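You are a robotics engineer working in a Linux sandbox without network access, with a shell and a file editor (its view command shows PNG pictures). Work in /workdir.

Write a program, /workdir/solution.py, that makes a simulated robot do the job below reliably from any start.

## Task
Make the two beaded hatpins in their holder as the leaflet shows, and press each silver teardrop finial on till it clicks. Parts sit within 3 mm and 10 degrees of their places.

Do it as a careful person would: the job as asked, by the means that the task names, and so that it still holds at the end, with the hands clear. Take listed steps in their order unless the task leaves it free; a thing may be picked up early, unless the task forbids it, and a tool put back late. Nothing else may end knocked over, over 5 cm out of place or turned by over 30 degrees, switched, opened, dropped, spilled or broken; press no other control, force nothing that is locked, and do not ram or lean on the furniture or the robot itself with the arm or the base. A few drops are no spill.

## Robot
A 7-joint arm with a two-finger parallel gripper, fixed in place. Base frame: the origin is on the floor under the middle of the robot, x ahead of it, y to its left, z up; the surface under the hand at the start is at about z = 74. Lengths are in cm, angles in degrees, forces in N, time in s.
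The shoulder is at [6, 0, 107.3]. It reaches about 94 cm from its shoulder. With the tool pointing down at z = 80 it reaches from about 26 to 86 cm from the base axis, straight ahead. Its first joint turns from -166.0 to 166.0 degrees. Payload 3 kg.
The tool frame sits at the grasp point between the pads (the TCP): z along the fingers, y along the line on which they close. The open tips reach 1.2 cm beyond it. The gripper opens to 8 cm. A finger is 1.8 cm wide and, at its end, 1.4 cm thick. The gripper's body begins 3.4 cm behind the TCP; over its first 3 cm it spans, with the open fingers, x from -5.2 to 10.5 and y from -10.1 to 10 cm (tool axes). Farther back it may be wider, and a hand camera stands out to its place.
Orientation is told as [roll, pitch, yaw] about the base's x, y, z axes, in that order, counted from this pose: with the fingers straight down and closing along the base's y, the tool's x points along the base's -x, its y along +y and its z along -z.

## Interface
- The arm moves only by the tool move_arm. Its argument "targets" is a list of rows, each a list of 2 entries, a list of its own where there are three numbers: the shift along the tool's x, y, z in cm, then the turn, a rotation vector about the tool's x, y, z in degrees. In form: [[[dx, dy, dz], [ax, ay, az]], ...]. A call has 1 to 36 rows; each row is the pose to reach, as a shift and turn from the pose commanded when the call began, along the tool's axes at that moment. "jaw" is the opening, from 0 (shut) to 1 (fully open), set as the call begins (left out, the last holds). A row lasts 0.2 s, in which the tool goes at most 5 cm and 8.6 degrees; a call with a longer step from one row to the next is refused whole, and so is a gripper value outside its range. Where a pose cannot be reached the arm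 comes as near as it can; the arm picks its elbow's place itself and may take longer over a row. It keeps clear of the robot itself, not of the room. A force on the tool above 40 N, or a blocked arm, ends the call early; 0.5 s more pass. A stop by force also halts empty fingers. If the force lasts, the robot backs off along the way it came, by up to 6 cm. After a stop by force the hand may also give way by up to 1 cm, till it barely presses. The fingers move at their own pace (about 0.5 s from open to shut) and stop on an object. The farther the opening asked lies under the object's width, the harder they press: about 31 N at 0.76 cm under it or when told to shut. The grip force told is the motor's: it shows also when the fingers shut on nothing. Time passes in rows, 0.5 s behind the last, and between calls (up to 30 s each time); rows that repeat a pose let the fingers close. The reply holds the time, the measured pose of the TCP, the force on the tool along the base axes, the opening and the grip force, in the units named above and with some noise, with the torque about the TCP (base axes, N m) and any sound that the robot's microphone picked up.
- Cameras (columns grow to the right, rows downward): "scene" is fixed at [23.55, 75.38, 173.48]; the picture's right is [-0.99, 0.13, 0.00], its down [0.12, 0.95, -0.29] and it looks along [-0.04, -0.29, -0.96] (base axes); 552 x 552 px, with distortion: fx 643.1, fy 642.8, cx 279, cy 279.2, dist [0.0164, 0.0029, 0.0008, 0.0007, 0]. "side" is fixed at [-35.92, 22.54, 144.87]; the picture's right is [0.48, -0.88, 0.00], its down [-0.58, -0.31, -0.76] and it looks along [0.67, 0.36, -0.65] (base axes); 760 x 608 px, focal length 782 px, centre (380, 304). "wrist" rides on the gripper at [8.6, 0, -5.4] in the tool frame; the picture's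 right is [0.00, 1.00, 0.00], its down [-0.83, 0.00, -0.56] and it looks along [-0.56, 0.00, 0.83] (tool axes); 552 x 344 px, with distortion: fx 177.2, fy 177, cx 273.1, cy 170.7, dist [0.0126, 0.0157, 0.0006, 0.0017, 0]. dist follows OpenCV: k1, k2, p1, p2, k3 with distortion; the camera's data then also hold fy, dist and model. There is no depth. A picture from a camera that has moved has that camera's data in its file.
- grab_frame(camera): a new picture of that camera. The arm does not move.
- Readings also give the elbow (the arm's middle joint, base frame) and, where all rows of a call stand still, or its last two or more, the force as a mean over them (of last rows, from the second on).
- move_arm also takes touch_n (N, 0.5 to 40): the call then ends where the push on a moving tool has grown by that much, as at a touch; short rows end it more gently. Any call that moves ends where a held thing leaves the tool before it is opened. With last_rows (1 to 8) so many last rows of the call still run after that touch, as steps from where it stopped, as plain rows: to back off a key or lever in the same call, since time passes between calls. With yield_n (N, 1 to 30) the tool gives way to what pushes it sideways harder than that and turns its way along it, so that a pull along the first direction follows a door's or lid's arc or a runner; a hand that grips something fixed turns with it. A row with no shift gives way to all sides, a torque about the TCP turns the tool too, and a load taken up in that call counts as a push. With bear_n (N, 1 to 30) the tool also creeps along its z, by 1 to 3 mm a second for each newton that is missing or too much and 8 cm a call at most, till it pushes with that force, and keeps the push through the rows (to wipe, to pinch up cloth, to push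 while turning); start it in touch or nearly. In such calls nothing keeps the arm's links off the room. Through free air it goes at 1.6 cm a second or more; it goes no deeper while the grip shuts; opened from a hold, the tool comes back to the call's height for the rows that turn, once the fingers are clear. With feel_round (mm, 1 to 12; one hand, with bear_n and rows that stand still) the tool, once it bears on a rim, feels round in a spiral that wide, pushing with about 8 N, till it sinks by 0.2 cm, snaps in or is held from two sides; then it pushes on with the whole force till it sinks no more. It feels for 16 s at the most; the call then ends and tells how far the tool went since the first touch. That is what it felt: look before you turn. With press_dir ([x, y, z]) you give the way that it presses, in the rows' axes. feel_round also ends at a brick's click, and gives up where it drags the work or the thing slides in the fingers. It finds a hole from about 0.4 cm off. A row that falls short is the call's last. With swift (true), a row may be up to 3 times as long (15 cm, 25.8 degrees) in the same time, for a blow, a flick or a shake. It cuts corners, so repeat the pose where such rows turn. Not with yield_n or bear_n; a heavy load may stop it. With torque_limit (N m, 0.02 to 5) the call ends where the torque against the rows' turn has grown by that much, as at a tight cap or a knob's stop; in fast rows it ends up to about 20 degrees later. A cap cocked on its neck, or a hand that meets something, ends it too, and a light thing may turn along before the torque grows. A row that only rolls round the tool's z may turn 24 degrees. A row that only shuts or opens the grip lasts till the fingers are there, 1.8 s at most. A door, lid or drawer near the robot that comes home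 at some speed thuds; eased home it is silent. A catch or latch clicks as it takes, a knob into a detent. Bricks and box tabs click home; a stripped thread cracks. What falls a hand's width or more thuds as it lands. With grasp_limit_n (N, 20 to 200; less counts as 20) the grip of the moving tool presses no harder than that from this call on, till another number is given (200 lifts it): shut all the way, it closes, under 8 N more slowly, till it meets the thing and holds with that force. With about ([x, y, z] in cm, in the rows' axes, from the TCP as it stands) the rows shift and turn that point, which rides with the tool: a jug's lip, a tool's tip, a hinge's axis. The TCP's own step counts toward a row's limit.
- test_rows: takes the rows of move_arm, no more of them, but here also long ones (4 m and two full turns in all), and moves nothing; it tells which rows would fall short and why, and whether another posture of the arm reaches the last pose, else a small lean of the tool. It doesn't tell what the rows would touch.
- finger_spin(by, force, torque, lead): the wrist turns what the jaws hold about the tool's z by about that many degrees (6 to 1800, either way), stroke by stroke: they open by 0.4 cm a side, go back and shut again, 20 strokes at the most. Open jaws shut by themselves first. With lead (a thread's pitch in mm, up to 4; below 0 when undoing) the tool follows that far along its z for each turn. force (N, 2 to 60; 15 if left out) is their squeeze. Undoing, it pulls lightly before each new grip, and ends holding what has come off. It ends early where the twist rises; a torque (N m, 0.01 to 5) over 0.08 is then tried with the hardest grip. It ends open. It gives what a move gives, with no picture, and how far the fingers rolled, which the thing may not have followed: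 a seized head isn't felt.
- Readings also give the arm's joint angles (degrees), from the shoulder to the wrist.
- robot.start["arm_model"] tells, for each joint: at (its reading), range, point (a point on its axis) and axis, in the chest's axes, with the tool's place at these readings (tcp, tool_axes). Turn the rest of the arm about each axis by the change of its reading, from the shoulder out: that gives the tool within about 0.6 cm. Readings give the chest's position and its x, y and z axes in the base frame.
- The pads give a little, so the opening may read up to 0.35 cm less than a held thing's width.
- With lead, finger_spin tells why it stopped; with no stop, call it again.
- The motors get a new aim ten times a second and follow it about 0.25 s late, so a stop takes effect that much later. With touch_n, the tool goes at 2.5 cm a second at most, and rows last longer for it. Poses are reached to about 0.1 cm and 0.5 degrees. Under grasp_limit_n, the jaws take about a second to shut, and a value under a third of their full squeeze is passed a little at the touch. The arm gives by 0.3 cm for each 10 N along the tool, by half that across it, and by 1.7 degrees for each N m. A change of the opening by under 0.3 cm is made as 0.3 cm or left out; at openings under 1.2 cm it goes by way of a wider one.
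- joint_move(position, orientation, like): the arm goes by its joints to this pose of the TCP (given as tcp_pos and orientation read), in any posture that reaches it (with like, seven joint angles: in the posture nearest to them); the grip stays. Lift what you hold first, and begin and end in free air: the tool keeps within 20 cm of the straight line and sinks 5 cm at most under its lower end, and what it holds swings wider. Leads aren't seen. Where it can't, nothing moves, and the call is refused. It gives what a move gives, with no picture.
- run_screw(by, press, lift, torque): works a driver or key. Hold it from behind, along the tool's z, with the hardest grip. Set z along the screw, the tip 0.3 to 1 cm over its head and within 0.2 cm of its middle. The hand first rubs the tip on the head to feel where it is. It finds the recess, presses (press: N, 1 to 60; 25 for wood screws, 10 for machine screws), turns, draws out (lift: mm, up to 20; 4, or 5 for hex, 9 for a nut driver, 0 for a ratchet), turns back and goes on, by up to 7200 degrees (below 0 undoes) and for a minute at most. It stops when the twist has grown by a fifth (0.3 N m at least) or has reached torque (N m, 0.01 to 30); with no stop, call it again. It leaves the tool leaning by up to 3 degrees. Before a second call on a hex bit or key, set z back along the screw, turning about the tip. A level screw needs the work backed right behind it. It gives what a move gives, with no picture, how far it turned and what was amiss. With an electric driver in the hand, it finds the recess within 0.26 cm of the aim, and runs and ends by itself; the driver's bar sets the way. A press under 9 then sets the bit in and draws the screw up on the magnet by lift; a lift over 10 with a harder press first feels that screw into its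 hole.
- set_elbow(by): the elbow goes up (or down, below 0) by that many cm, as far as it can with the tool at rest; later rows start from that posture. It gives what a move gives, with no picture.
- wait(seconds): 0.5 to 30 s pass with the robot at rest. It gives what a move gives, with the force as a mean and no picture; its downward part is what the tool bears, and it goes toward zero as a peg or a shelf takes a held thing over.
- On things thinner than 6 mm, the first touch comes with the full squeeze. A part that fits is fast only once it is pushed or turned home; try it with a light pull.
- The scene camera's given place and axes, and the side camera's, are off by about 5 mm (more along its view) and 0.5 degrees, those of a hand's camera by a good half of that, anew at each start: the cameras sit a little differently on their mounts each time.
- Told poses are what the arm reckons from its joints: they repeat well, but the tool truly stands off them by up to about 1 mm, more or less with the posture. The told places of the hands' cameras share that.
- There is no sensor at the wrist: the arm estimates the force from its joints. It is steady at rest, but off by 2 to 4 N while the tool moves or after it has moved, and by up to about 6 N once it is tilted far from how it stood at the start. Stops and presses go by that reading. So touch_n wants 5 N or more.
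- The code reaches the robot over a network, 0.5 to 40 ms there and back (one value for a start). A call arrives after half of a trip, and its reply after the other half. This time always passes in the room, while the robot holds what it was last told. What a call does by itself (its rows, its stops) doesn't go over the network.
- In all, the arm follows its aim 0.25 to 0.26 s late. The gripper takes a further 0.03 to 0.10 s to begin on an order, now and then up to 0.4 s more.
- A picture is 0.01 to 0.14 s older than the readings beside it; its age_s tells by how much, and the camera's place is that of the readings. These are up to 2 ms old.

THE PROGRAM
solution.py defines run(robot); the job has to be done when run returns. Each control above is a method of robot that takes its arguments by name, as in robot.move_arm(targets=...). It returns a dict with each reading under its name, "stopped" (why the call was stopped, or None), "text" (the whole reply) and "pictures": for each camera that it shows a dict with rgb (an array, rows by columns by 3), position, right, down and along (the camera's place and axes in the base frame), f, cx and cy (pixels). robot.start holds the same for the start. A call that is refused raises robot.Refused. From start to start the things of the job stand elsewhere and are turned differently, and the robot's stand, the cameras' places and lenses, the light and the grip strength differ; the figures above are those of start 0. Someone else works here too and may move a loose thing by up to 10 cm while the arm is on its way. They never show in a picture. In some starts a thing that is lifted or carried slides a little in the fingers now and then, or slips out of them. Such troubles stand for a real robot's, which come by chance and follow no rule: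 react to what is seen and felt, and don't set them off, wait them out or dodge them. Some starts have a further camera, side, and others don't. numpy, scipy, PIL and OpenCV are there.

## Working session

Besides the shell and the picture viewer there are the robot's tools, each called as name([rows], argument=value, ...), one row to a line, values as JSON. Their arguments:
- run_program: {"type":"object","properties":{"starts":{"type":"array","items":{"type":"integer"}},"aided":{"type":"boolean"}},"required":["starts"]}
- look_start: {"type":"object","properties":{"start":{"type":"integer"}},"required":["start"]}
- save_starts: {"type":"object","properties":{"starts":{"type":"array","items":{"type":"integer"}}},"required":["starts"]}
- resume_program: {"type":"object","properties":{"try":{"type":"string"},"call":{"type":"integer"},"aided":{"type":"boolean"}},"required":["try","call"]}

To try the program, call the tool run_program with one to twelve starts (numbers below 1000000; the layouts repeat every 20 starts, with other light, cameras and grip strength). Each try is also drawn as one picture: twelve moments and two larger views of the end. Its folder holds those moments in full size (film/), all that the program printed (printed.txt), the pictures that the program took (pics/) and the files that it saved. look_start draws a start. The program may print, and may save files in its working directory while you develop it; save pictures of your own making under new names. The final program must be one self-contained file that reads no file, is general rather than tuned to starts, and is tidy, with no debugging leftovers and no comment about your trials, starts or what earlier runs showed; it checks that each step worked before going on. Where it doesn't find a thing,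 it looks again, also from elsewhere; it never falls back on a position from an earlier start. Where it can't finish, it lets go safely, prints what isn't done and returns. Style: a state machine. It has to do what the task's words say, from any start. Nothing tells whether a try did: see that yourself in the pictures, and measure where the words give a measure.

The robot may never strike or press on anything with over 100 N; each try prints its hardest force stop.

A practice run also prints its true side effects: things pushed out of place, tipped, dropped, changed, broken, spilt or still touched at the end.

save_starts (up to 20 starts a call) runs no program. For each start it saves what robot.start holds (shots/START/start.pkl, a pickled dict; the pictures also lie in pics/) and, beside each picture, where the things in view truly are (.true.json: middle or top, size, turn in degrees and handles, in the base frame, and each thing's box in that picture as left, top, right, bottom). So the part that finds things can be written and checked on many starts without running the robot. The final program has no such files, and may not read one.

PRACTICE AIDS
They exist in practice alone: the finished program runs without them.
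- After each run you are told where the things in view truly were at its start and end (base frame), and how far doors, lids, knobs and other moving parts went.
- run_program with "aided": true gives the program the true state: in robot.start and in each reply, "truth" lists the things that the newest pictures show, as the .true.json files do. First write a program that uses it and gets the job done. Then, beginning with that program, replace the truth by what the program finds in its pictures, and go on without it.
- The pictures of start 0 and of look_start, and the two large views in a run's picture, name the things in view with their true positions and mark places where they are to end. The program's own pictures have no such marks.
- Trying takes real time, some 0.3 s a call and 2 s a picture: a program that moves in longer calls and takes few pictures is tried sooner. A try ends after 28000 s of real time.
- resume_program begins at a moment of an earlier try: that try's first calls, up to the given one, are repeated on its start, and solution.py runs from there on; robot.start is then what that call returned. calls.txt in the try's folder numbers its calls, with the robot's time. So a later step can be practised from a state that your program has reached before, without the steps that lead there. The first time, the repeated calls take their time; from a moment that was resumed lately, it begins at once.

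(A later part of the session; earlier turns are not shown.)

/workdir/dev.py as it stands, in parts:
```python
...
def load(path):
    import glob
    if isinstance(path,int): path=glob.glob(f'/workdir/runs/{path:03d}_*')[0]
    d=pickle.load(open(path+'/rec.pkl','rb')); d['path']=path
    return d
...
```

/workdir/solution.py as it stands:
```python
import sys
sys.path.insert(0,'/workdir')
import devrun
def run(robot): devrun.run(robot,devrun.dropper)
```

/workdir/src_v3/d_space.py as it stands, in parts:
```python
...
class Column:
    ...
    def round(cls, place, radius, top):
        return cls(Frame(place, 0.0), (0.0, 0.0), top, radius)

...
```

```bash
cd /workdir; cat src/i_plan.py src/x_scout.py
```

```text
# ---------------------------------------------------------------------------------------------- plans

TIP_CLEARANCE = 0.1                     # of the fingertips over what the part lies on
BODY_GAP = 0.5
HAND_REACH = 16.0                       # things farther from a part are not in the hand's way
BOARD_SLIDE = 3.5
STATION_SHIFT = 4.0                     # to either side, for the two pictures before a part is put in


@dataclass
class Margins:
    """How much room a grasp has to leave, and which grasps are considered."""
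    body: float                         # round the gripper's body
    finger: float                       # round the fingers
    rooms: tuple                        # between a finger and the part on the way down, each with its cost
    tilts: range
    asides: tuple = (0.0,)              # of the part from the hand's middle; the shutting fingers push it there


ROOMY = Margins(BODY_GAP, 0.15, ((0.55, 0.0), (0.28, 1.5)), range(-25, 51, 5))
TIGHT = Margins(0.25, 0.04, ((0.45, 0.0), (0.2, 1.5)), range(-30, 66, 5), (0.0, -1.3, 1.3, -2.6, 2.6))


@dataclass
class Grasp:
    pose: Pose
    opening: float                      # on the way down
    width: float                        # once the fingers have shut
    held: Fit                           # the part, in the tool's axes


def finger_drop(held_centre, tilt):
    """How far the fingertips reach below a point given in the tool's axes."""
    sine, cosine = np.sin(np.radians(tilt)), np.cos(np.radians(tilt))
    return (FINGER_TIP - held_centre[..., 2]) * cosine + FINGER_HALF_WIDTH * np.abs(sine) + held_centre[..., 0] * sine


def entry_depth(stack, kind, held):
    """How far a part can be led into the socket or onto the pin; None if that is too little."""
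    if kind is HATPIN:
        return -PIN_FOOT - COLLAR_SEATED
    overhang = max(finger_drop(held.centre, tilt_of(held.axis)) + kind.shape.bottom, 0)
    room = PIN_TIP - stack.filled() - overhang
    depth, least = (min(room, FINIAL_LOOSE), FINIAL_LOOSE - 0.03) if kind is FINIAL else (min(room - 0.25, 2.6), 1.2)
    return depth if depth >= least else None


def entry_pose(stack, kind, held, axes):
    """The pose in which the lower end of the held part just meets the socket or the pin's tip."""
    mouth = held.centre + kind.shape.bottom * held.axis
    return Pose((stack.socket if kind is HATPIN else stack.at(PIN_TIP)) - axes @ mouth, axes)


def stations(entry, kind):
    """Two poses over the entry and to its sides, from which the camera sees both the part and its place."""
    raised = entry.raised(3.6 if kind is FINIAL else 2.2)
    return [raised.shifted(side * STATION_SHIFT * entry.axes[:, 1]) for side in (-1, 1)]


class Planner:
    """Chooses how to grip a part, how to put it in, and where to put it down."""

    def __init__(self, arm, holder):
        self.arm, self.space, self.holder = arm, arm.space, holder

    def azimuth(self, place):
        return bearing(place - self.arm.kinematics.shoulder)

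    @staticmethod
    def closings(kind, fit, direct):
        """Ways to close on a part: (yaw, height on its axis, whether from end to end, cost)."""
        shape, along = kind.shape, bearing(fit.axis)
        if angle_between(fit.axis, UP) < 14:
            return [(yaw, shape.handles[0], False, 0.0) for yaw in np.arange(0, 360, 10 if direct else 7.5)]
        ways = []
        for yaw in np.arange(0, 360, 7.5):
            skew = abs(wrapped(yaw, 180))
            if skew < 10 or (skew < 50 and not direct and kind is not HATPIN):
                ways += [(along + yaw, handle, False, 0.12 * skew) for handle in shape.handles]
            elif not direct and kind is not HATPIN:
                ways.append((along + yaw, (shape.top + shape.bottom) / 2, True, 2.5 + 0.15 * (90 - skew)))
        return ways

    def grasp_options(self, kind, fit, direct, margins):
        """Grasps that keep the fingertips over what the part lies on, each with a cost."""
        shape = kind.shape
        height = shape.lift(fit.axis) - TIP_CLEARANCE
        for (yaw, handle, endwise, cost), tilt, aside in product(self.closings(kind, fit, direct), margins.tilts,
                                                                 margins.asides):
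            axes, point = attitude(yaw, tilt), fit.centre + handle * fit.axis
            rough = Pose(point - axes @ [0, aside, 0.9], axes)
            if self.arm.kinematics.stretch(rough.position, axes) > FULL_STRETCH + 0.8 \
                    or self.space.gap(rough.world(HAND_BODY[::7]), far=0).min() < -0.8:
                continue
            axis = fit.axis @ axes
            extents = shape.radii * np.hypot(axis[0], axis[2]) + np.abs((shape.heights - handle) * axis[1])
            extent = extents[np.abs(shape.heights - handle) < 1.6].max() + abs(aside)
            axis = unit(axis * ([0, 1, 0] if endwise else [1, 0, 1]))
            width = shape.top - shape.bottom if endwise else kind.width
            cost += 0.004 * abs(wrapped(yaw - self.azimuth(point))) + 0.03 * abs(tilt - 5) + 0.8 * abs(aside)
            for across, back, (room, cramped) in product((0, -0.28, 0.28, -0.55, 0.55), (0, 0.25, 0.5), margins.rooms):
                spare = height + handle * fit.axis[2] - finger_drop(np.array([across, 0, FINGER_TIP]), tilt)
                depth = max(FINGER_TIP - spare / np.cos(np.radians(tilt)), 0.3) + back
                margin = min(FINGER_TIP - depth, FINGER_HALF_WIDTH - abs(across))
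                if margin > 0.1 and 2 * (extent + room) < WIDE_OPEN:
                    held = Fit(np.array([across, 0, depth]) - handle * axis, axis)
                    yield (Grasp(Pose(point - axes @ [across, aside, depth], axes), 2 * (extent + room), width, held),
                           cost + cramped + 0.45 / margin + abs(across))

    def finger_risk(self, grasp, part, least_gap):
        """A cost for the fingers coming near to other things as they shut."""
        widths = np.linspace(grasp.opening, grasp.width, 2 + int((grasp.opening - grasp.width) / 2.8))
        points = grasp.pose.world(np.vstack([finger_points(round(width, 1)) for width in widths]))
        if self.space.gap(points, [part], 0.5).min() < min(least_gap, TIP_CLEARANCE / 2):
            return np.inf
        aside = self.space.gap(points + 0.5 * UP, [part], 0.55).min()
        return np.inf if aside < least_gap else 6 * (0.55 - aside)

    def grasp(self, part, stack=None, margins=ROOMY):
        """The best grasp from which the part can go straight to the stack or, without a stack, be put down."""
        kind, options, placeable = part.kind, [], {}
        for grasp, cost in self.grasp_options(kind, part.fit, stack is not None, margins):
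            if stack:
                if kind.shape.two_sided and tilt_of(grasp.held.axis) > 50:
                    grasp.held.axis = -grasp.held.axis
                tilt = tilt_of(grasp.held.axis)
                if not -85 < tilt < 95 or entry_depth(stack, kind, grasp.held) is None:
                    continue
                cost += 0.03 * max(-tilt - 50, 0) + 3.0 * (tilt > 50)
            options.append((grasp, cost))

        def risk(i, pose):
            grasp = options[i][0]
            cost = self.finger_risk(grasp, part, margins.finger)
            if cost < np.inf:
                cost += self.arm.risk(pose.world(HAND_BODY), margins.body, [part])
            if cost < np.inf and stack:
                key = round(tilt_of(grasp.held.axis) / 5), round(np.linalg.norm(grasp.held.centre) / 2)
                if key not in placeable:
                    placeable[key] = self.entry(stack, kind, grasp.held) is not None
                cost += 0 if placeable[key] else np.inf
            return cost

        chosen = options and self.arm.choose(*stacked([grasp.pose for grasp, _ in options]),
                                             np.array([cost for _, cost in options]), risk)
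        return replace(options[chosen[0]][0], pose=chosen[1]) if chosen else None

    def any_grasp(self, part):
        """A grasp with which the part can be moved, with little room if need be."""
        return self.grasp(part) or self.grasp(part, margins=TIGHT)

    def hemmed_in_later(self, part, stacks):
        """Whether the finished hatpins would leave too little room to take a part."""
        things = self.space.things
        self.space.things = {name: thing for name, thing in things.items() if isinstance(name, str)}
        self.space.things.update({stack.name: replace(stack.column(FINIAL), radius=1.9, tip_radius=1.9) for stack in stacks})
        try:
            return self.grasp(part) is None
        finally:
            self.space.things = things

    def entry(self, stack, kind, held):
        """The best pose from which to lead a held part into its place."""
        depth = entry_depth(stack, kind, held)
        if depth is None:
            return None
        swings = span(180, 10)[1:]
        entries = [entry_pose(stack, kind, held, attitude(self.holder.yaw + 90 + swing, tilt_of(held.axis)))
                   for swing in swings]
        hand = np.vstack([HAND_BODY, finger_points(kind.width + 1)])
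        loaded = np.vstack([hand, held.centre + kind.shape.surface(held.axis[None], 8)[0]])

        def risk(i, pose):
            cost = self.arm.risk(pose.raised(-depth).world(hand), BODY_GAP + 0.3, [stack.name])
            first, last = stations(pose, kind)
            for share in np.linspace(0, 1, 5) if cost < np.inf else ():
                cost += self.arm.risk(first.shifted(share * (last.position - first.position)).world(loaded), 1.0) / 5
            return cost

        costs = 0.008 * np.abs(swings) + 2.5 * np.sin(np.radians(swings)) ** 8
        chosen = self.arm.choose(*stacked(entries), costs, risk)
        return chosen and chosen[1]

    def resting_pose(self, kind, held, tilt):
        """A pose that puts a held part on a free piece of the table, with its bore turned to the robot."""
        spots = self.holder.at(*lattice(span(22, 2), np.arange(-17, -8, 1.5)).T)
        room = self.space.gap(spots, ["floor"], 8.0)
        poses, costs = [], []
        for spot, free in sorted(zip(spots, room), key=lambda pair: -pair[1])[:40]:
            for swing in span(180, 15)[1:]:
                axes = attitude(self.azimuth(spot) + swing, tilt)
                axis = axes @ held.axis
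                askew = wrapped(bearing(axis) - self.azimuth(spot) - 20, 180 if kind.shape.two_sided else 360)
                poses.append(Pose(spot + kind.shape.lift(axis) * UP - axes @ held.centre, axes))
                costs.append(0.025 * abs(askew) * np.hypot(*axis[:2]) + 0.002 * abs(swing) - 0.7 * min(free, 6)
                             + 0.1 * self.holder.local(spot)[1] + 0.04 * np.linalg.norm((spot - self.arm.pose.position)[:2]))
        points = self.arm.hand_points(self.arm.opening + 1.2)

        def risk(i, pose):
            return self.arm.risk(pose.world(points), 1.0, ["floor"]) + self.arm.risk(pose.world(HAND_BODY), BODY_GAP)

        chosen = self.arm.choose(*stacked(poses), np.array(costs), risk)
        return chosen and chosen[1]

    def board_slide(self, part):
        """A grasp on the pin block and a shift that takes the pin board away from a part; None if there are none."""
        block, board = self.space.things["pin block"], self.space.things["pin board"].frame
        if block.aside(part.fit.centre) > HAND_REACH:
            return None
        corners = board.at(*lattice([-PIN_BOARD[0], PIN_BOARD[0]], span(PIN_BOARD[1], 0.5)).T)
        away = board.yaw - 90 * np.sign(block.frame.local(part.fit.centre)[1])
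        shifts = [shift for shift in (BOARD_SLIDE * heading(away + swing) for swing in (0, 25, -25))
                  if min(self.space.things[name].gap(corners + shift).min() for name in ("holder base", "leaflet")) > 0.3]
        if not shifts:
            return None
        options = lattice([0, 180], [0, -15, 15], [0, -2.5, 2.5])
        poses = [Pose(block.frame.at(along, 0, PIN_BLOCK[2] - 0.3), attitude(board.yaw + yaw, tilt))
                 for yaw, tilt, along in options]
        opening = 2 * PIN_BLOCK[1] + 1.6

        def risk(i, pose):
            points = pose.world(self.arm.hand_points(opening))
            return self.arm.risk(np.vstack([points, points + shifts[0]]), BODY_GAP, ["pin block"])

        chosen = self.arm.choose(*stacked(poses), np.abs(options) @ [0, 0.03, 0.3], risk)
        return chosen and (Grasp(chosen[1], opening, 2 * PIN_BLOCK[1], None), shifts[0])

    def pressing_pose(self, stack):
        """A pose with the shut fingertips a little over the finial."""
        swings = span(90, 15)
        place = stack.at(stack.seat(FINIAL) + TEARDROP.top) + (FINGER_TIP + 1.0) * UP
        poses = [Pose(place, attitude(self.holder.yaw + 90 + swing)) for swing in swings]
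        chosen = self.arm.choose(*stacked(poses), 0.01 * np.abs(swings),
                                 lambda i, pose: self.arm.risk(pose.world(HAND_BODY), TRAVEL_GAP))
        return chosen and chosen[1]


# ---------------------------------------------------------------------------------------------- looking round

# Looks at the sockets: (shift along the holder, yaw from straight on, slant from straight down, tilt of the tool).
CALIBRATION_LOOKS = [(0, 0, 20, 0), (3, 0, 35, -5), (-3, 0, 0, 30), (0, 60, 5, 25), (0, 80, 30, 0),
                     (0, 0, 35, 15), (0, -60, 5, 25), (0, -80, 30, 0)]
# Where the camera stands for the survey, along the holder and toward the leaflet, and how that varies when repeated.
SURVEY_PLACES = np.array([(0, -13), (-22, -13), (-22, 3), (0, 3), (22, 3), (22, -13)])
SURVEY_SHIFTS = np.array([(0, 0), (8, 4), (-8, 5), (11, -3), (-11, -3)])
SURVEY_HEIGHT = 25.0
# Looks at a part: (yaw from straight on, slant).  The later ones are for parts that remain in doubt.
CLOSE_LOOKS = [(0, 15), (-60, 35), (60, 35), (115, 30), (-105, 25), (180, 15), (25, 45), (-25, 0)]
LEAST_CANDIDATE, LEAST_OBSTACLE, LEAST_PART = 0.06, 0.15, 0.14


class Scout:
    """Finds the holder, the fixtures and the loose parts, and keeps the workspace up to date."""

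    def __init__(self, arm):
        self.arm, self.space = arm, arm.space
        self.holder = self.sockets = self.pin_board = self.cloth = None
        self.parts = []
        self.slots = [-1, 1]                # of the pin board that may hold a pin
        self.verdicts = []                  # (kind, place, credit): what close looks for such a part have shown

    def set_holder(self, sockets):
        """Take the holder's frame from its sockets: along it to the right, across it away from the robot."""
        middle = sockets.mean(0)
        if np.cross(sockets[1] - sockets[0], middle)[2] < 0:
            sockets = sockets[::-1]
        table = self.space.table = middle[2] - HOLDER_BLOCK[2]
        self.sockets = sockets
        self.holder = Frame(np.append(middle[:2], table), bearing(sockets[1] - sockets[0]))
        self.space.things["holder"] = Column(self.holder, HOLDER_BLOCK, table + HOLDER_BLOCK[2])
        self.space.things["holder base"] = Column(self.holder, HOLDER_BASE, table + HOLDER_BASE[2])
        self.space.things["leaflet"] = Leaflet(Frame(self.holder.at(0, 10), self.holder.yaw), np.inf)

    def find_holder(self, pictures):
        """Look from high over what the fixed cameras hint at, then all round, until two pictures agree."""
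        arm = self.arm
        sightings = [find_sockets(View(picture))[:3] for name, picture in pictures.items() if name != "wrist"]
        hints = [places.mean(0) for _, places in sorted(sum(sightings, []), key=lambda pair: -pair[0])[:2]]
        looks = [(bearing(hint) + swing, np.clip(np.hypot(*hint[:2]) - 4, 45, 66))
                 for hint in hints for swing in (0, -8, 8)]
        looks += [(bearing(arm.pose.position) + side * swing, radius)
                  for swing in range(6, 120, 12) for side in (-1, 1) for radius in (52, 64)]
        for yaw, radius in looks:
            pose = Pose(radius * heading(yaw) + (NOMINAL_TABLE + 29) * UP, attitude(yaw, 15))
            pose.joints = next(arm.kinematics.postures(pose), None)
            view = arm.look_from(pose) if pose.joints is not None else None
            pairs = find_sockets(view)[:3] if view else []
            for _, places in pairs:
                if any(min(np.abs(other - places).max(), np.abs(other[::-1] - places).max()) < 2.0
                       for earlier in sightings for _, other in earlier):
                    self.set_holder(places)
                    return
            sightings.append(pairs)
        raise Trouble("the holder was not found")

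    def touch_holder(self):
        """Feel the height of the holder's top, between the sockets, with the shut fingertips."""
        arm, tilts = self.arm, np.array([10, 0, -10])
        near = [Pose(self.holder.at(0, 0, HOLDER_BLOCK[2] + finger_drop(np.zeros(3), tilt) + 2),
                     attitude(self.holder.yaw + 90, tilt)) for tilt in tilts]
        chosen = arm.choose(*stacked(near), -0.2 * tilts, lambda i, pose: 0.0)
        if chosen is None:
            raise Trouble("the holder is out of reach")
        arm.travel(chosen[1], 0.0)
        touched = not arm.feel(chosen[1].raised(-4), slack=0.2)
        top = arm.pose.position[2] - finger_drop(np.zeros(3), tilts[chosen[0]])
        arm.withdraw()
        if not touched:
            raise Trouble("the holder's top is not where it seemed to be")
        self.set_holder(np.column_stack([self.sockets[:, :2], [top, top]]))

    def calibrate(self):
        """Find the wrist camera's mount and the exact places of the sockets."""
        views = [self.arm.look_at(self.holder.at(along, 0, HOLDER_BLOCK[2]), self.holder.yaw + 90 + yaw, slant, 16, tilt)
                 for along, yaw, slant, tilt in CALIBRATION_LOOKS]
        views = [view for view in views if view]
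        if len(views) < 4:
            raise Trouble("the holder cannot be looked at")
        pairs = find_sockets(views[0], self.space.table)
        if pairs and np.linalg.norm(pairs[0][1].mean(0) - self.sockets.mean(0)) < 3:
            self.set_holder(pairs[0][1])
        mount, sockets, misfit = calibrate(views, self.sockets)
        if misfit > 0.1 or abs(np.linalg.norm(sockets[1] - sockets[0]) - 2 * SOCKET_OFFSET) > 0.2:
            raise Trouble("the pictures of the sockets do not agree")
        self.arm.mount = mount
        self.set_holder(sockets)

    def survey(self, repeat, pins_missing):
        """Chart the table anew.  When it is repeated, a pin that is still missing may lie anywhere."""
        self.space.floor = self.space.table + TALLEST_PART
        chart = self.chart_table(self.survey_views(repeat))
        self.find_parts(chart, SMALL_KINDS + [HATPIN] * (pins_missing and repeat > 0))

    def survey_views(self, repeat):
        views = []
        for along, across in SURVEY_PLACES + SURVEY_SHIFTS[repeat % len(SURVEY_SHIFTS)]:
            for share in (1.0, 0.8, 0.6):
                place = self.holder.at(along * share, across - 15 * (1 - share), 6)
                view = self.arm.look_at(place, self.holder.yaw + 90, 0, SURVEY_HEIGHT - 6, 20)
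                if view:
                    views.append(view)
                    break
        if len(views) < 3:
            raise Trouble("the table cannot be looked at")
        return views

    def chart_table(self, views):
        """Enter the leaflet, the boards and the clutter in the workspace."""
        space, table = self.space, self.space.table
        chart = Chart(self.holder, views, space)
        leaflet, bead_board = chart.find_leaflet(), chart.find_board(BEAD_BOARD)
        pin_board = chart.find_pin_board(bead_board)
        if pin_board is None:
            raise Trouble("the pin board was not found")
        if leaflet:
            space.things["leaflet"] = Leaflet(leaflet, LEAFLET_HALF_WIDTH + 1)
        if bead_board:
            space.things["bead board"] = Column(bead_board, BEAD_BOARD, table + BOARD_HEIGHT)
            space.things["pegs"] = Pegs(bead_board, table + PEG_HEIGHT)
        block = Frame(pin_board.at(0, PIN_BLOCK_OFFSET), pin_board.yaw)
        space.things["pin board"] = Column(pin_board, PIN_BOARD, table + BOARD_HEIGHT)
        space.things["pin block"] = Column(block, PIN_BLOCK, table + PIN_BLOCK[2])
        space.things["clutter"] = Clutter(chart, chart.find_clutter(), table + CLUTTER_HEIGHT)
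        self.pin_board, self.cloth = pin_board, chart.cloth
        return chart

    def find_parts(self, chart, kinds):
        for part in list(self.parts):
            self.forget(part)
        self.space.floor = self.space.table
        parts = []
        for place in chart.find_blobs():
            views = [view for view, usable in zip(chart.views, chart.usable(place[None])) if usable[0]]
            parts += [Part.identify(views, place, kinds, self.space, self.cloth)] if views else []
        for part in sorted(parts, key=lambda part: -part.rating):
            if self.space.things["holder base"].aside(part.fit.centre) < 0.3:
                part.ratings = {kind: rating - 0.1 for kind, rating in part.ratings.items()}
            if part.rating > LEAST_CANDIDATE and self.space.gap(part.fit.centre, ["pegs"]) > 0.15:
                self.note(part)
        for slot in self.slots:
            place = self.pin_board.at(slot * PIN_SPACING / 2, PIN_BLOCK_OFFSET, COLLAR_STORED)
            self.note(Part({HATPIN: 0.4}, Fit(place, UP), slot))

    def note(self, part):
        """Enter a part, in the stead of any poorer sighting in the same place."""
        column = part.column()
        for other in list(self.parts):
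            if other.rating < part.rating and not other.slot and column.gap(other.fit.centre) < 0.3:
                self.forget(other)
        self.parts.append(part)
        if part.rating > LEAST_OBSTACLE:
            self.space.things[part] = column

    def forget(self, part):
        self.parts.remove(part)
        self.space.things.pop(part, None)

    def promise(self, part, kind):
        """How likely a sighting is a part of this kind."""
        rating = part.ratings.get(kind, -1.0)
        if rating < max(LEAST_CANDIDATE, part.rating - 0.2):
            return -np.inf
        return rating + sum(credit for other, place, credit in self.verdicts
                            if other is kind and np.linalg.norm(place - part.fit.centre) < 1.0)

    def find(self, kind):
        """A part of this kind, well measured."""
        for guess in sorted(self.parts, key=lambda part: -self.promise(part, kind))[:3]:
            promise = self.promise(guess, kind)
            if promise == -np.inf or guess not in self.parts:
                continue
            part = self.inspect(guess, kind)
            if part and part.kind is kind:
                return part
            if promise > 2 * LEAST_PART and part is None:
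                raise Trouble(f"the {kind.name} has gone from its place")
        raise Trouble(f"no {kind.name} is to be seen")

    def close_views(self, place, looks, distance=14):
        azimuth = bearing(place - self.arm.kinematics.shoulder)
        return (view for view in (self.arm.look_at(place, azimuth + yaw, slant, distance) for yaw, slant in looks) if view)

    def stack_views(self, stack, height):
        """Two pictures of a hatpin from the side."""
        looks = (self.arm.look_at(stack.at(height + 0.5), self.holder.yaw + 90 + yaw, 55, 13, -10) for yaw in (-25, 25, 0, 50, -50))
        views = list(islice(filter(None, looks), 2))
        if not views:
            raise Trouble(f"the {stack.name} cannot be looked at")
        return views

    def inspect(self, guess, kind):
        """Look closely at what may be a part of this kind; returns what it is, well measured, or None."""
        part = self.inspect_stored_pin(guess) if guess.slot else self.inspect_resting(guess, kind)
        self.verdicts.append((kind, guess.fit.centre, 0.1 if part and part.kind is kind else -0.2))
        self.forget(guess)
        if part:
            self.note(part)
        return part

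    def inspect_stored_pin(self, guess):
        place = guess.fit.centre
        views = list(islice(self.close_views(place + 3 * UP, [(0, 40), (-55, 40), (55, 40), (110, 35), (-100, 35)], 12), 3))
        fit = fit_standing_pin(PIN, views, place, 0.35) if len(views) > 1 else None
        return replace(guess, fit=fit) if fit and fit.score > 0.0 else None

    def inspect_resting(self, guess, kind):
        place, views, part = guess.fit.centre, [], None
        source = self.close_views(place, CLOSE_LOOKS, 18 if kind is HATPIN else 14)
        for count in (3, 2):
            views += islice(source, count)
            if len(views) < 2:
                return None
            part = Part.identify(views, place, set(SMALL_KINDS + [kind]), self.space, self.cloth)
            if part.rating < LEAST_CANDIDATE:
                return None
            part.fit = fit_resting(part.kind.shape, views, part.fit.centre, self.space, 0.5)
            if part.fit.score > 2 * LEAST_PART and part.fit.lead > 0.04:
                break
        return part if part.fit.score > LEAST_PART else None
```

```bash
cd /workdir; cat src/y_job.py; cat an.py; cat dump.py
```

```text
# ---------------------------------------------------------------------------------------------- the job

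TROUBLES_PER_STEP = 9
HOVER = 3.0                             # over a part before the fingers go down


class Job:
    """The state machine.  Each state is a method that returns the next one, or raises Trouble.

        find_holder -> calibrate -> survey -> clear -> choose_part -> pick_up -> aim -> put_in -> verify (-> press)
        -> next_step -> choose_part ... -> final_check -> finish

    A part that cannot go straight to its place is moved first (pick_up -> put_down).  After a trouble, recover
    frees the hand and the table is surveyed again; after too many, give_up lets go and tells what is left.
    """

    def __init__(self, robot):
        self.robot = robot
        self.space = Workspace()
        self.arm = Arm(robot, self.space)
        self.scout = Scout(self.arm)
        self.planner = None
        self.stacks, self.steps = [], []
        self.part = self.grasp = self.held = self.entry = None
        self.direct = False                 # the grasp lets the part go straight to its place
        self.offered = False                # the part has been at its place, so it may have stayed there
        self.board_slid = False
        self.cleared = []                   # places of parts that need no clearing away
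        self.troubles = self.surveys = self.put_downs = self.offers = self.clicks = 0

    def run(self):
        state = self.find_holder
        while state:
            try:
                state = state()
            except Trouble as trouble:
                print(f"Trouble: {trouble}.")
                self.troubles += 1
                state = self.recover if self.troubles < TROUBLES_PER_STEP else self.give_up

    @property
    def stack(self):
        return self.steps[0][0]

    @property
    def kind(self):
        return self.steps[0][1]

    # Getting to know the table.

    def find_holder(self):
        self.scout.find_holder(self.robot.start["pictures"])
        return self.calibrate

    def calibrate(self):
        self.scout.touch_holder()
        self.scout.calibrate()
        self.planner = Planner(self.arm, self.scout.holder)
        self.stacks = [Stack(side, socket) for side, socket in zip(("left", "right"), self.scout.sockets)]
        self.steps = [step for kinds in LEAFLET for step in zip(self.stacks, kinds)]
        return self.survey

    def survey(self):
        self.surveys += 1
        self.scout.survey(self.surveys - 1, self.kind is HATPIN)
        return self.clear

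    def clear(self):
        """While a pin is still to be set, move away any part that the hatpins would hem in."""
        for guess in self.scout.parts if self.kind is HATPIN else []:
            place = guess.fit.centre
            if guess.kind in (HATPIN, SPARE) or guess.rating < LEAST_PART \
                    or min(np.linalg.norm(place - stack.socket) for stack in self.stacks) > HAND_REACH \
                    or any(np.linalg.norm(place - other) < 1.0 for other in self.cleared):
                continue
            if guess.ratings.get(FINIAL, -1) < guess.rating - 0.1 and not self.planner.hemmed_in_later(guess, self.stacks):
                self.cleared.append(place)
                continue
            self.part, self.direct = self.scout.inspect(guess, guess.kind), False
            if self.part and self.part.kind is not SPARE and self.planner.hemmed_in_later(self.part, self.stacks):
                self.grasp = self.planner.any_grasp(self.part)
                if self.grasp:
                    return self.pick_up
            self.cleared.append(place)
            return self.survey if self.part is None and guess.rating > 2 * LEAST_PART else self.clear
        return self.choose_part

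    # One part.

    def choose_part(self):
        """Look closely at the next part and plan how to grip it."""
        kind = self.kind
        self.part = self.scout.find(kind)
        self.grasp = self.planner.grasp(self.part, self.stack)
        self.direct = self.grasp is not None
        if not self.direct and not self.part.slot:
            self.grasp = self.planner.any_grasp(self.part)
        if self.grasp is None and kind is not HATPIN and not self.board_slid:
            return self.make_room
        if self.grasp is None:
            self.scout.verdicts.append((kind, self.part.fit.centre, -0.15))
            raise Trouble(f"the fingers cannot get at the {kind.name}")
        return self.pick_up

    def make_room(self):
        """Slide the emptied pin board a little away from a part that it hems in.  This is done once at most."""
        arm, plan = self.arm, self.planner.board_slide(self.part)
        if plan is None:
            raise Trouble(f"the fingers cannot get at the {self.kind.name}")
        grasp, shift = plan
        arm.travel(grasp.pose, grasp.opening)
        arm.shut(grasp.width)
        self.board_slid = abs(arm.opening - grasp.width) < 0.5
        if self.board_slid:
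            arm.move(grasp.pose.shifted(shift), step=0.3, touch_n=2 * LIGHT_TOUCH)
        arm.set_jaw(grasp.opening)
        self.space.floor = self.space.things["pin block"].top
        arm.withdraw()
        if not self.board_slid:
            raise Trouble("the fingers did not close on the pin block")
        return self.survey

    def pick_up(self):
        arm, grasp, part = self.arm, self.grasp, self.part
        arm.travel(grasp.pose.raised(HOVER), grasp.opening)
        if not part.slot:
            grasp.pose = grasp.pose.shifted(part.shift_in(arm.look()))
        arm.settle(grasp.pose.raised(HOVER))
        arm.lower(grasp.pose.raised(1.2))
        if not arm.land(grasp.pose, slack=0.2):
            raise Trouble(f"the fingers met something beside the {part.kind.name}")
        arm.shut(grasp.width)
        least, most = (grasp.width - 0.3, grasp.width + 0.3) if self.direct else (0.0, min(grasp.opening - 0.2, grasp.width + 1.1))
        if not max(least, EMPTY) < arm.opening < most:
            arm.set_jaw(grasp.opening)
            raise Trouble(f"the fingers did not close on the {part.kind.name}")
        self.scout.forget(part)
        self.hold(Fit(arm.pose.local(grasp.pose.world(grasp.held.centre)) * [1, 0, 1], grasp.held.axis))
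        self.offers = 0
        return self.aim if self.direct else self.put_down

    def hold(self, held):
        self.held = held
        self.arm.load = held.centre + self.part.kind.shape.surface(held.axis[None], 8)[0]

    def aim(self):
        """Carry the part over its place and measure both."""
        arm, stack, kind = self.arm, self.stack, self.kind
        entry = self.planner.entry(stack, kind, self.held)
        if entry is None:
            raise Trouble(f"the {kind.name} cannot be brought to the {stack.name} as it is held")
        first, last = stations(entry, kind)
        arm.travel(first)
        views = [arm.look()]
        arm.settle(last, 0.3)
        views.append(arm.look())
        if kind is HATPIN:
            stack.socket = fit_socket(views, stack.socket, 0.16).centre
        else:
            stack.measure(views)
        self.measured = fit_held(kind.shape, views, self.held, self.grasp.pose.axes[2])
        if self.measured.score < 0.0:
            raise Trouble(f"the {kind.name} is not to be seen between the fingers")
        if np.linalg.norm(self.measured.centre - self.held.centre) > 0.2:
            self.hold(self.measured)
            if entry_depth(stack, kind, self.held) is None:
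                raise Trouble(f"the {kind.name} has slid in the fingers")
        self.entry = entry_pose(stack, kind, self.held, entry.axes)
        return self.put_in

    def put_in(self):
        """Lead the part into the socket or onto the pin, and let go only if it went in."""
        arm, kind, entry = self.arm, self.kind, self.entry
        depth = entry_depth(self.stack, kind, self.held)
        above = entry.raised(arm.pose.position[2] - entry.position[2])
        arm.settle(above, 0.2)
        arm.settle(entry.raised(0.9), 0.04)
        self.offered, self.clicks = True, arm.clicks
        beyond = 0.0 if kind.shape.two_sided else 0.25
        if not arm.feel(entry.raised(-depth - beyond), slack=depth / 2 + beyond):
            arm.settle(above, 0.3)
            self.offered = False
            self.offers += 1
            if self.offers < 3:
                return self.aim
            raise Trouble(f"the {kind.name} does not go into its place")
        arm.set_jaw(max(kind.width + 0.9, 1.4))
        return self.verify

    def verify(self):
        """See whether the part is in its place."""
        stack, kind = self.stack, self.kind
        self.space.things[stack.name] = stack.column(kind)
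        self.arm.withdraw()
        views = self.scout.stack_views(stack, stack.seat(kind))
        self.offered = False
        if not stack.shows(views, kind, len(stack.kinds), self.scout.cloth):
            if kind is HATPIN:
                del self.space.things[stack.name]
            raise Trouble(f"the {kind.name} is not in its place on the {stack.name}")
        stack.kinds.append(kind)
        if self.part.slot:
            self.scout.slots.remove(self.part.slot)
        return self.press if kind is FINIAL else self.next_step

    def press(self):
        """Press the finial down with the shut fingertips until it clicks."""
        arm, stack = self.arm, self.stack
        if arm.clicks > self.clicks:
            return self.next_step
        pose = self.planner.pressing_pose(stack)
        if pose is None:
            raise Trouble(f"the finial of the {stack.name} is out of reach")
        arm.travel(pose.raised(2.0), 0.0)
        arm.settle(pose)
        unloaded = arm.force[2]
        arm.feel(pose.raised(-1.6), slack=1.2)
        for _ in range(20):
            sunk = pose.position[2] - arm.pose.position[2]
            if arm.clicks > self.clicks or arm.force[2] - unloaded > HARDEST_PRESS or sunk > 1.7:
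                break
            arm.move(pose.raised(-sunk - 0.16), step=0.06)
        arm.settle(pose, 0.3)
        arm.withdraw()
        if arm.clicks == self.clicks:
            stack.kinds.pop()
            self.offered = True
            raise Trouble(f"the finial of the {stack.name} did not click")
        return self.next_step

    def next_step(self):
        self.steps.pop(0)
        self.troubles = self.put_downs = 0
        self.cleared.clear()
        return self.clear if self.steps else self.final_check

    def put_down(self):
        """Put the held part on a free piece of the table, or a pin back into its board, to take it anew."""
        arm, part, held, kind = self.arm, self.part, self.held, self.part.kind
        if part.slot:
            pose = self.grasp.pose.shifted(self.grasp.pose.axes @ (self.grasp.held.centre - held.centre))
        else:
            pose = self.planner.resting_pose(kind, held, tilt_of(self.grasp.pose.axes[2]))
        if pose is None:
            raise Trouble(f"there is no room to put the {kind.name} down")
        arm.travel(pose.raised(HOVER))
        arm.land(pose.raised(-0.05), slack=1.5, step=0.15)
        place = arm.pose.world(held.centre)
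        self.scout.note(Part({kind: 1.0}, Fit(place, arm.pose.axes @ held.axis), part.slot))
        self.cleared.append(place)
        arm.set_jaw(arm.opening + 1.0)
        arm.withdraw()
        self.put_downs += kind is self.kind
        if self.put_downs > 3:
            raise Trouble(f"the {kind.name} had to be put down again")
        return self.clear

    # Troubles and the end.

    def recover(self):
        if self.arm.holding:
            return self.put_down
        if self.offered:
            return self.verify
        self.arm.withdraw()
        if not self.stacks:
            return self.find_holder
        return self.survey if self.steps else self.final_check

    def final_check(self):
        """See that both hatpins still stand with their finials on, which keep the beads from leaving."""
        for stack in self.stacks:
            if not stack.shows(self.scout.stack_views(stack, stack.seat(FINIAL)), FINIAL, None, self.scout.cloth):
                raise Trouble(f"the finial of the {stack.name} is no longer to be seen")
        return self.finish

    def finish(self):
        self.arm.withdraw()
        print("Both hatpins are made, and both finials have clicked.")

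    def give_up(self):
        """Let go of what is held where it rests on something, leave the hand clear and tell what is left."""
        arm = self.arm
        with suppress(Trouble):
            if arm.holding:
                self.put_down()
        with suppress(Trouble):
            if arm.holding:
                arm.land(arm.pose.raised(self.space.table - arm.pose.position[2]), slack=np.inf)
                arm.set_jaw(arm.opening + 1.0)
            arm.withdraw()
        left = [f"{kind.name} of the {stack.name}" for stack, kind in self.steps]
        print("Not done:", ", ".join(left) or ("the last look at the hatpins" if self.stacks else "all of the job"))


def run(robot):
    Job(robot).run()
"""an.py RUN [from] : one line per state"""
import sys,glob; sys.path.insert(0,'/workdir')
from hatpin import *; import dev
np.set_printoptions(precision=2,suppress=True,linewidth=220)
TN={'gold fluted bead':'fluted bead','red faceted bead':'faceted bead','purple faceted bead':'faceted bead','glass pearl':'glass pearl','teal barrel bead':'barrel bead','black barrel bead':'barrel bead','silver finial':'teardrop finial','hatpin':'hatpin'}
KINDS={k.name:k for k in SMALL_KINDS+[HATPIN]}
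def tool(st): return Pose(np.array(st['tcp_pos']),Rotation.from_euler('xyz',st['orientation'],degrees=True).as_matrix()@FINGERS_DOWN)
def offset(d):
    for p in d['pics']:
        for t in p['truth'] or []:
            if 'holder' in t['name']: return np.array(t['centre'])+[0,0,2.8]-d['extra']['sockets'].mean(0)
    return np.zeros(3)
def near(p,name,place):
    c=[t for t in p['truth'] or [] if t['name']==name]
    return min(c,key=lambda t:np.linalg.norm(np.array(t['centre'])-place)) if c else None
def lines(d,only=None):
    off=offset(d); E=d['extra']['ev']
    for i,e in enumerate(E):
        L=[l for l in d['log'] if e['n0']<l['n']<=e['n1']]; P=[p for p in d['pics'] if p['tag']==i]; s=''
        k=KINDS.get(e['kind']); mid=(k.shape.top+k.shape.bottom)/2 if k else 0
        if only and e['state'] not in only and 'trouble' not in e: continue
        if e['state']=='choose_part' and e['grasp'] and 'trouble' not in e:
            f=e['part']['fit']; t=near(P[-1],TN[e['kind']],f['centre']); g=e['grasp']; A=g['pose']['axes']
            s=f"sc {f['score']:.2f} ld {f['lead']:.2f} lean {angle_between(f['axis'],UP):.0f}"+(f"/{t['tilt']} err {f['centre']+mid*f['axis']+off-t['centre']}" if t else '')+f" y{bearing(-A[:,0]):.0f} t{tilt_of(A[2]):.0f} p{tilt_of(g['held']['axis']):.0f} g{g['held']['centre'][[0,2]]} {'' if e['direct'] else 'MOVE'}"
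        if e['state']=='pick_up' and L: s=f"open {L[-1]['r']['opening']} held {e['held'] and e['held']['centre']}"
        if e['state']=='aim' and 'trouble' not in e:
            h,m=e['held'],e['measured']; T=[]
            for p in P:
                tp=tool(p['state']); t=near(p,TN[e['kind']],tp.world(h['centre']+mid*h['axis']))
                if t: T.append(tp.local(np.array(t['centre'])-off)-h['centre']-mid*h['axis'])
            s=f"meas {m['centre']-h['centre']} a{tilt_of(m['axis'])-tilt_of(h['axis']):.1f},{np.degrees(m['axis'][1]):.1f} sc {m['score']:.2f} true {np.mean(T,0) if T else ''} tl {t and t['tilt']}"
            pin=e['pins'][e['stack'][0]=='r']; s+=f" pin {pin['score']:.2f} {pin['axis'][:2]*7}"
        if e['state'] in('put_in','press','put_down'):
            s=' '.join(f"{l['r']['tcp_pos'][2]}:{l['r']['ft_force'][2]:.0f}{'!' if l['r']['stopped'] else ''}{l['r'].get('heard','')}" for l in L if 'touch_n' in l['kw'] or 'jaw' in l['kw'] or abs(l['r']['ft_force'][2])>5)
        print(i,e['state'],(e['kind'] or '')[:6],f"n{e['n0']} p{len(P)}",s,e.get('trouble',''))
if __name__=='__main__':
    d=dev.load(glob.glob('runs/'+sys.argv[1])[0]); lines(d,sys.argv[2].split(',') if len(sys.argv)>2 else None)
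from an import *
def dump(run,idx,names=()):
    d=dev.load(glob.glob('runs/'+run)[0]); E=d['extra']['ev']
    for i in idx:
        e=E[i]; print('--',run,i,e['state'],e['kind'],e.get('trouble'))
        for l in d['log']:
            if e['n0']<l['n']<=e['n1']: print(l['n'],l['stack'][0] if l['stack'][0]!='call' else '/'.join(l['stack'][1:3]),{k:float(np.round(v,2)) for k,v in l['kw'].items() if k in('jaw','touch_n')},*[l['r'].get(k) for k in ('tcp_pos','orientation','ft_force','opening')],l['r'].get('heard',''),(l['r'].get('stopped') or '')[:60])
        for p in d['pics']:
            if p['tag']==i and names: print('   ',[(t['name'][:6],t['centre'],t['tilt']) for t in p['truth'] or [] if t['name'] in names])
if __name__=='__main__': dump(sys.argv[1],map(int,sys.argv[2].split(',')),sys.argv[3].split(',') if len(sys.argv)>3 else ())
```

```bash
cd /workdir; ls runs | tail -22; for s in 22 26 28; do echo == $s; cat runs/016_start$s/printed.txt | head -30; done
```

```text
013_start7
014_start0
014_start10
014_start11
014_start14
014_start15
014_start16
014_start17
014_start18
014_start19
014_start4
014_start7
014_start9
015_start16
016_start21
016_start22
016_start23
016_start25
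016_start26
016_start27
016_start28
016_start32
== 22
(dropped gold fluted bead at [-4.  9.  9.] )
Trouble: the part slipped out of the fingers.
(dropped hatpin at [-4. -0. 16.] )
Trouble: the part slipped out of the fingers.
Trouble: the hatpin has gone from its place.
Trouble: the hatpin does not go into its place.
Trouble: the hatpin does not go into its place.
Trouble: the hatpin has gone from its place.
Trouble: the pin board was not found.
Trouble: the hatpin has gone from its place.
Trouble: the hand met something on its way down.
Not done: hatpin of the left hatpin, hatpin of the right hatpin, gold fluted bead of the left hatpin, teal barrel bead of the right hatpin, red faceted bead of the left hatpin, gold fluted bead of the right hatpin, glass pearl of the left hatpin, purple faceted bead of the right hatpin, black barrel bead of the left hatpin, glass pearl of the right hatpin, silver finial of the left hatpin, silver finial of the right hatpin
cpu 92 pics 92
== 26
(dropped hatpin at [-4.  0. 16.] )
Trouble: the part slipped out of the fingers.
Trouble: the hatpin has gone from its place.
Trouble: the hatpin does not go into its place.
Trouble: the hatpin does not go into its place.
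Trouble: the hatpin does not go into its place.
Trouble: the hatpin does not go into its place.
Trouble: the hatpin had to be put down again.
Trouble: the hand met something on its way down.
Trouble: the fingers cannot get at the hatpin.
Not done: hatpin of the left hatpin, hatpin of the right hatpin, gold fluted bead of the left hatpin, teal barrel bead of the right hatpin, red faceted bead of the left hatpin, gold fluted bead of the right hatpin, glass pearl of the left hatpin, purple faceted bead of the right hatpin, black barrel bead of the left hatpin, glass pearl of the right hatpin, silver finial of the left hatpin, silver finial of the right hatpin
cpu 96 pics 110
== 28
(dropped hatpin at [-4. -0. 16.] )
Trouble: the part slipped out of the fingers.
Trouble: the hatpin has gone from its place.
Trouble: the hatpin does not go into its place.
Trouble: the hatpin does not go into its place.
Trouble: the hatpin does not go into its place.
Trouble: the hatpin does not go into its place.
Trouble: the hatpin had to be put down again.
Trouble: the hatpin does not go into its place.
Trouble: the hatpin had to be put down again.
Not done: hatpin of the left hatpin, hatpin of the right hatpin, gold fluted bead of the left hatpin, teal barrel bead of the right hatpin, red faceted bead of the left hatpin, gold fluted bead of the right hatpin, glass pearl of the left hatpin, purple faceted bead of the right hatpin, black barrel bead of the left hatpin, glass pearl of the right hatpin, silver finial of the left hatpin, silver finial of the right hatpin
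cpu 64 pics 93
```

```bash
cd /workdir; python3 an.py 016_start22 | cut -c1-200 | head -40
```

```text
0 find_holder  n0 p1  
1 calibrate  n2 p8  
2 survey hatpin n25 p6  
3 clear hatpin n37 p3  
4 pick_up hatpin n43 p1 open 1.3 held [0.05 0.   1.01] 
5 put_down hatpin n53 p0 82.84:-3 82.84:-3 the part slipped out of the fingers
6 recover hatpin n56 p0  
7 survey hatpin n57 p6  
8 clear hatpin n70 p3  
9 pick_up hatpin n77 p1 open 1.3 held [ 0.04 -0.    0.91] 
10 put_down hatpin n85 p0 78.32:-0 75.34:2 75.29:2 77.25:-2 
11 clear hatpin n92 p0  
12 choose_part hatpin n92 p3 sc 0.21 ld inf lean 1/2 err [ 0.05 -0.03  0.05] y50 t-5 p-4 g[0.32 4.79]  
13 pick_up hatpin n101 p0 open 0.24 held [ 0.31 -0.    4.8 ] 
14 aim hatpin n108 p2 meas [0.   0.   0.02] a-0.0,0.0 sc 0.52 true [-0.    0.   -0.02] tl 1 pin 0.00 [0. 0.] 
15 put_in hatpin n114 p0 89.58:-2 89.58:-2 the part slipped out of the fingers
16 recover hatpin n118 p0  
17 survey hatpin n119 p6  
18 clear hatpin n132 p0  
19 choose_part hatpin n132 p3  the hatpin has gone from its place
20 recover hatpin n140 p0  
21 survey hatpin n140 p6  
22 clear hatpin n153 p0  
23 choose_part hatpin n153 p3 sc 0.36 ld inf lean 1/2 err [-0.01  0.01  0.05] y30 t-15 p-14 g[1.09 4.67]  
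24 pick_up hatpin n162 p0 open 0.24 held [ 1.09 -0.    4.69] 
25 aim hatpin n169 p2 meas [-0.01  0.   -0.05] a0.0,0.5 sc 0.63 true [-0.06  0.05 -0.02] tl 1 pin 0.00 [0. 0.] 
26 put_in hatpin n175 p0 88.66:0! 88.66:0! 
27 aim hatpin n182 p2 meas [-0.02  0.   -0.07] a0.0,0.0 sc 0.62 true [-0.04 -0.02 -0.03] tl 1 pin 0.00 [0. 0.] 
28 put_in hatpin n188 p0 88.7:0! 88.7:-1! 
29 aim hatpin n193 p2 meas [-0.01  0.   -0.05] a0.0,0.0 sc 0.63 true [-0.03  0.01  0.03] tl 1 pin 0.00 [0. 0.] 
30 put_in hatpin n199 p0 88.69:0! 88.69:-1! the hatpin does not go into its place
31 recover hatpin n205 p0  
32 put_down hatpin n205 p0 87.25:-0 84.3:-0 84.31:-0 85.27:-2 
33 clear hatpin n212 p0  
34 choose_part hatpin n212 p3 sc 0.34 ld inf lean 3/3 err [-0.06  0.01  0.06] y20 t-15 p-13 g[0.98 4.69]  
35 pick_up hatpin n220 p0 open 0.24 held [ 0.93 -0.    4.73] 
36 aim hatpin n227 p2 meas [0. 0. 0.] a0.2,0.5 sc 0.63 true [-0.04  0.    0.04] tl 1 pin 0.00 [0. 0.] 
37 put_in hatpin n233 p0 88.71:2! 88.71:-0! 
38 aim hatpin n239 p2 meas [-0.02  0.   -0.09] a0.0,0.0 sc 0.62 true [-0.1   0.04  0.04] tl 2 pin 0.00 [0. 0.] 
39 put_in hatpin n245 p0 88.71:1! 88.71:0! 
```

```bash
cd /workdir; cat > t15.py <<'E'
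from an import *
# track truth of named things over the events
run=sys.argv[1]; names=sys.argv[2].split(',')
d=dev.load(glob.glob('runs/'+run)[0]); E=d['extra']['ev']; last={}
for p in d['pics']:
    for t in p['truth'] or []:
        if any(n in t['name'] for n in names):
            c=np.array(t['centre']); L=last.setdefault(t['name'],[])
            if not any(np.linalg.norm(c-o)<0.25 for o in L):
                L.append(c); print(p['tag'],E[p['tag']]['state'] if p['tag'] is not None else '',t['name'],c,t.get('tilt'),t.get('turn'))
E
for s in 22 26 28; do echo == $s; python3 t15.py 016_start$s hatpin,holder; done
```

```text
== 22
0 find_holder hatpin [38.9 69.7 80.8] 2 None
0 find_holder hatpin [44.5 69.7 80.8] 2 None
0 find_holder hatpin holder [19.5 63.5 76.8] 0 None
0 find_holder hatpin leaflet [14.4 86.9 87.3] 0 None
14 aim hatpin [19.9 63.5 87.4] 1 None
14 aim hatpin [11.9 63.5 87.5] 1 None
17 survey hatpin [15.9 63.5 81.4] 0 None
25 aim hatpin [15.1 63.2 81.4] 0 None
25 aim hatpin holder [18.7 63.3 76.8] 0 None
29 aim hatpin [19.5 63.5 87.5] 1 None
29 aim hatpin [11.6 63.5 87.4] 1 None
36 aim hatpin [19.3 63.3 87.4] 1 None
36 aim hatpin [14.8 63.  81.4] 0 None
36 aim hatpin [11.3 63.4 87.4] 1 None
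36 aim hatpin holder [18.4 63.1 76.8] 0 None
38 aim hatpin [19.  63.3 87.4] 1 None
38 aim hatpin [10.9 63.3 87.5] 2 None
40 aim hatpin [18.7 63.2 87.4] 3 None
45 choose_part hatpin [36.6 62.7 75.1] 100 None
== 26
0 find_holder hatpin [42.9 63.5 80.8] 2 None
0 find_holder hatpin [48.5 63.4 80.8] 2 None
0 find_holder hatpin holder [29.5 58.5 76.8] 0 None
0 find_holder hatpin leaflet [32.3 80.5 87.3] 0 None
7 aim hatpin [29.9 58.5 87.4] 0 None
7 aim hatpin [21.9 58.4 87.5] 1 None
10 survey hatpin [25.9 58.5 81.4] 0 None
18 aim hatpin [23.8 58.8 81.4] 0 None
18 aim hatpin holder [27.4 58.6 76.8] 0 None
20 aim hatpin [21.8 58.7 87.4] 1 None
22 aim hatpin [29.4 58.5 87.5] 1 None
22 aim hatpin [21.4 58.5 87.4] 1 None
29 aim hatpin [21.2 58.7 87.5] 0 None
31 aim hatpin [29.1 58.4 87.5] 1 None
31 aim hatpin [21.1 58.4 87.5] 1 None
33 aim hatpin [29.1 58.7 87.5] 1 None
40 aim hatpin [23.7 59.1 81.4] 0 None
53 aim hatpin [29.  58.1 87.4] 0 None
61 clear hatpin [23.6 58.6 81.4] 0 None
63 survey hatpin [24.  67.5 81.4] 0 None
63 survey hatpin holder [27.4 66.2 76.8] 0 None
63 survey hatpin leaflet [32.5 82.4 87.3] 0 None
64 clear hatpin [21.8 62.6 81.5] 2 None
64 clear hatpin holder [25.4 63.  76.8] 0 None
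64 clear hatpin [16.8 62.7 81.5] 2 None
64 clear hatpin holder [20.5 62.9 76.8] 0 None
66 clear hatpin [18.9 58.  81.5] 2 None
66 clear hatpin holder [22.  59.5 76.8] 0 None
== 28
0 find_holder hatpin [44.8 69.1 80.8] 2 None
0 find_holder hatpin [50.2 67.4 80.8] 2 None
0 find_holder hatpin holder [24.5 63.5 76.8] 0 None
0 find_holder hatpin leaflet [24.8 86.7 87.3] 0 None
10 aim hatpin [24.9 63.5 87.4] 0 None
10 aim hatpin [16.8 63.6 87.4] 1 None
13 survey hatpin [20.9 63.5 81.4] 0 None
21 aim hatpin [19.1 63.7 81.4] 0 None
21 aim hatpin holder [22.7 63.5 76.8] 0 None
25 aim hatpin [24.6 63.2 87.5] 1 None
25 aim hatpin [16.6 63.1 87.5] 1 None
34 aim hatpin [24.3 63.5 87.4] 1 None
34 aim hatpin [16.2 63.4 87.6] 1 None
41 choose_part hatpin [19.5 64.1 81.4] 0 None
41 choose_part hatpin holder [23.1 63.8 76.8] 0 None
43 aim hatpin [16.4 63.6 87.4] 2 None
45 aim hatpin [24.1 63.8 87.5] 3 None
45 aim hatpin [16.  63.9 87.5] 2 None
47 aim hatpin [20.  64.3 81.4] 0 None
47 aim hatpin [23.7 64.  87.4] 3 None
47 aim hatpin holder [23.6 64.  76.8] 0 None
47 aim hatpin [19.7 64.4 81.4] 0 None
54 aim hatpin [23.7 64.3 87.1] 1 None
54 aim hatpin [17.5 64.7 81.4] 0 None
54 aim hatpin [15.7 64.3 87. ] 1 None
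54 aim hatpin holder [21.1 64.3 76.8] 0 None
56 aim hatpin [23.9 64.3 87.5] 1 None
56 aim hatpin [15.8 64.2 87.5] 1 None
63 survey hatpin [50.2 67.1 80.8] 4 None
```

```bash
cd /workdir; cat > t16.py <<'E'
from an import *
import os
for r in sorted(glob.glob('runs/0*')):
    if r[5:8] in('016',) : continue
    try: d=dev.load(r)
    except Exception as x: continue
    E=d.get('extra',{}).get('ev') if d.get('extra') else None
    if not E: continue
    for i,e in enumerate(E):
        if 'slipped' in e.get('trouble',''):
            L=[l for l in d['log'] if e['n0']<l['n']<=e['n1']]
            j=max(k for k in range(i+1) if E[k]['state']=='pick_up')
            t0=[l for l in d['log'] if l['n']==E[j]['n1']][0]['r']['clock']
            s=np.mean(e['socks'],0)
            print(r,e['state'],e['kind'],'calls',len(L),'dt',round(L[-1]['r']['clock']-t0,1),'rel',np.array(L[-1]['r']['tcp_pos'])-s,L[-1]['stack'][:3],(L[-1]['r']['stopped'] or '')[:80])
E
python3 t16.py; ls runs | wc -l; cat dev.py
```

```text
runs/012_start5 aim hatpin calls 1 dt 1.1 rel [  3.87 -15.92  10.67] ['call', 'move', 'settle'] stopped in row 4: the held thing left the tool; the commanded pose is now the me
runs/012_start5 aim hatpin calls 1 dt 1.1 rel [  3.55 -15.65   9.2 ] ['call', 'move', 'settle'] stopped in row 4: the held thing left the tool; the commanded pose is now the me
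runs/012_start8 put_in gold fluted bead calls 1 dt 7.8 rel [-3.57  0.1  11.23] ['call', 'move', 'settle'] stopped in row 3: the held thing left the tool; the commanded pose is now the me
runs/014_start0 aim gold fluted bead calls 2 dt 3.6 rel [-13.64 -12.67  12.62] ['call', 'swing', 'travel'] the held thing left the tool; the commanded pose is now the measured one
runs/014_start4 put_down silver finial calls 3 dt 9.7 rel [  2.19 -25.78  12.43] ['call', 'swing', 'swing'] the held thing left the tool; the commanded pose is now the measured one
51
"""Development wrapper: records every reply."""
import sys,pickle,inspect,traceback,time,numpy as np,cv2
class Rec:
    def __init__(s,robot):
        s._r=robot; s.start=robot.start; s.Refused=robot.Refused; s.log=[]; s.pics=[]; s.last=robot.start; s.truth=robot.start.get('truth'); s.tag=None; s.n=0
    def __getattr__(s,name):
        f=getattr(s._r,name)
        def g(**kw):
            st=[x.function for x in inspect.stack(0)[1:12] if x.filename.endswith(('hatpin.py','solution.py'))]
            r=f(**kw); s.n+=1
            if name=='grab_frame':
                (cam,p),=r['pictures'].items(); q=dict(p); q['rgb']=cv2.imencode('.png',p['rgb'])[1]
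                s.truth=r.get('truth'); s.pics.append(dict(n=s.n,cam=cam,pic=q,stack=st,tag=s.tag,truth=s.truth,state={k:s.last[k] for k in ('tcp_pos','orientation','joint angles','opening','clock')}))
            elif 'tcp_pos' in r:
                s.last=r; s.log.append(dict(n=s.n,name=name,stack=st,kw={k:(v if k!='targets' else (len(v),np.round(v[-1],2).tolist())) for k,v in kw.items()},r={k:v for k,v in r.items() if k not in('pictures','text','truth')}))
            return r
        return g
    def save(s):
        pickle.dump(dict(start=s.start,log=s.log,pics=s.pics,extra=s.__dict__.get('extra')),open('rec.pkl','wb'))
def load(path):
    import glob
    if isinstance(path,int): path=glob.glob(f'/workdir/runs/{path:03d}_*')[0]
    d=pickle.load(open(path+'/rec.pkl','rb')); d['path']=path
    return d
def view(d,p,mount=None,space=None):
    import hatpin as H
    class R: start=d['start']; Refused=Exception
    a=H.Arm(R,space); a.reading=p['state']; a.mount=d['extra']['mount'] if mount is None else mount
    q=dict(p['pic']); q['rgb']=cv2.imdecode(q['rgb'],1)
    R.grab_frame=lambda camera:{'pictures':{'wrist':q}}
    return a.look()
```

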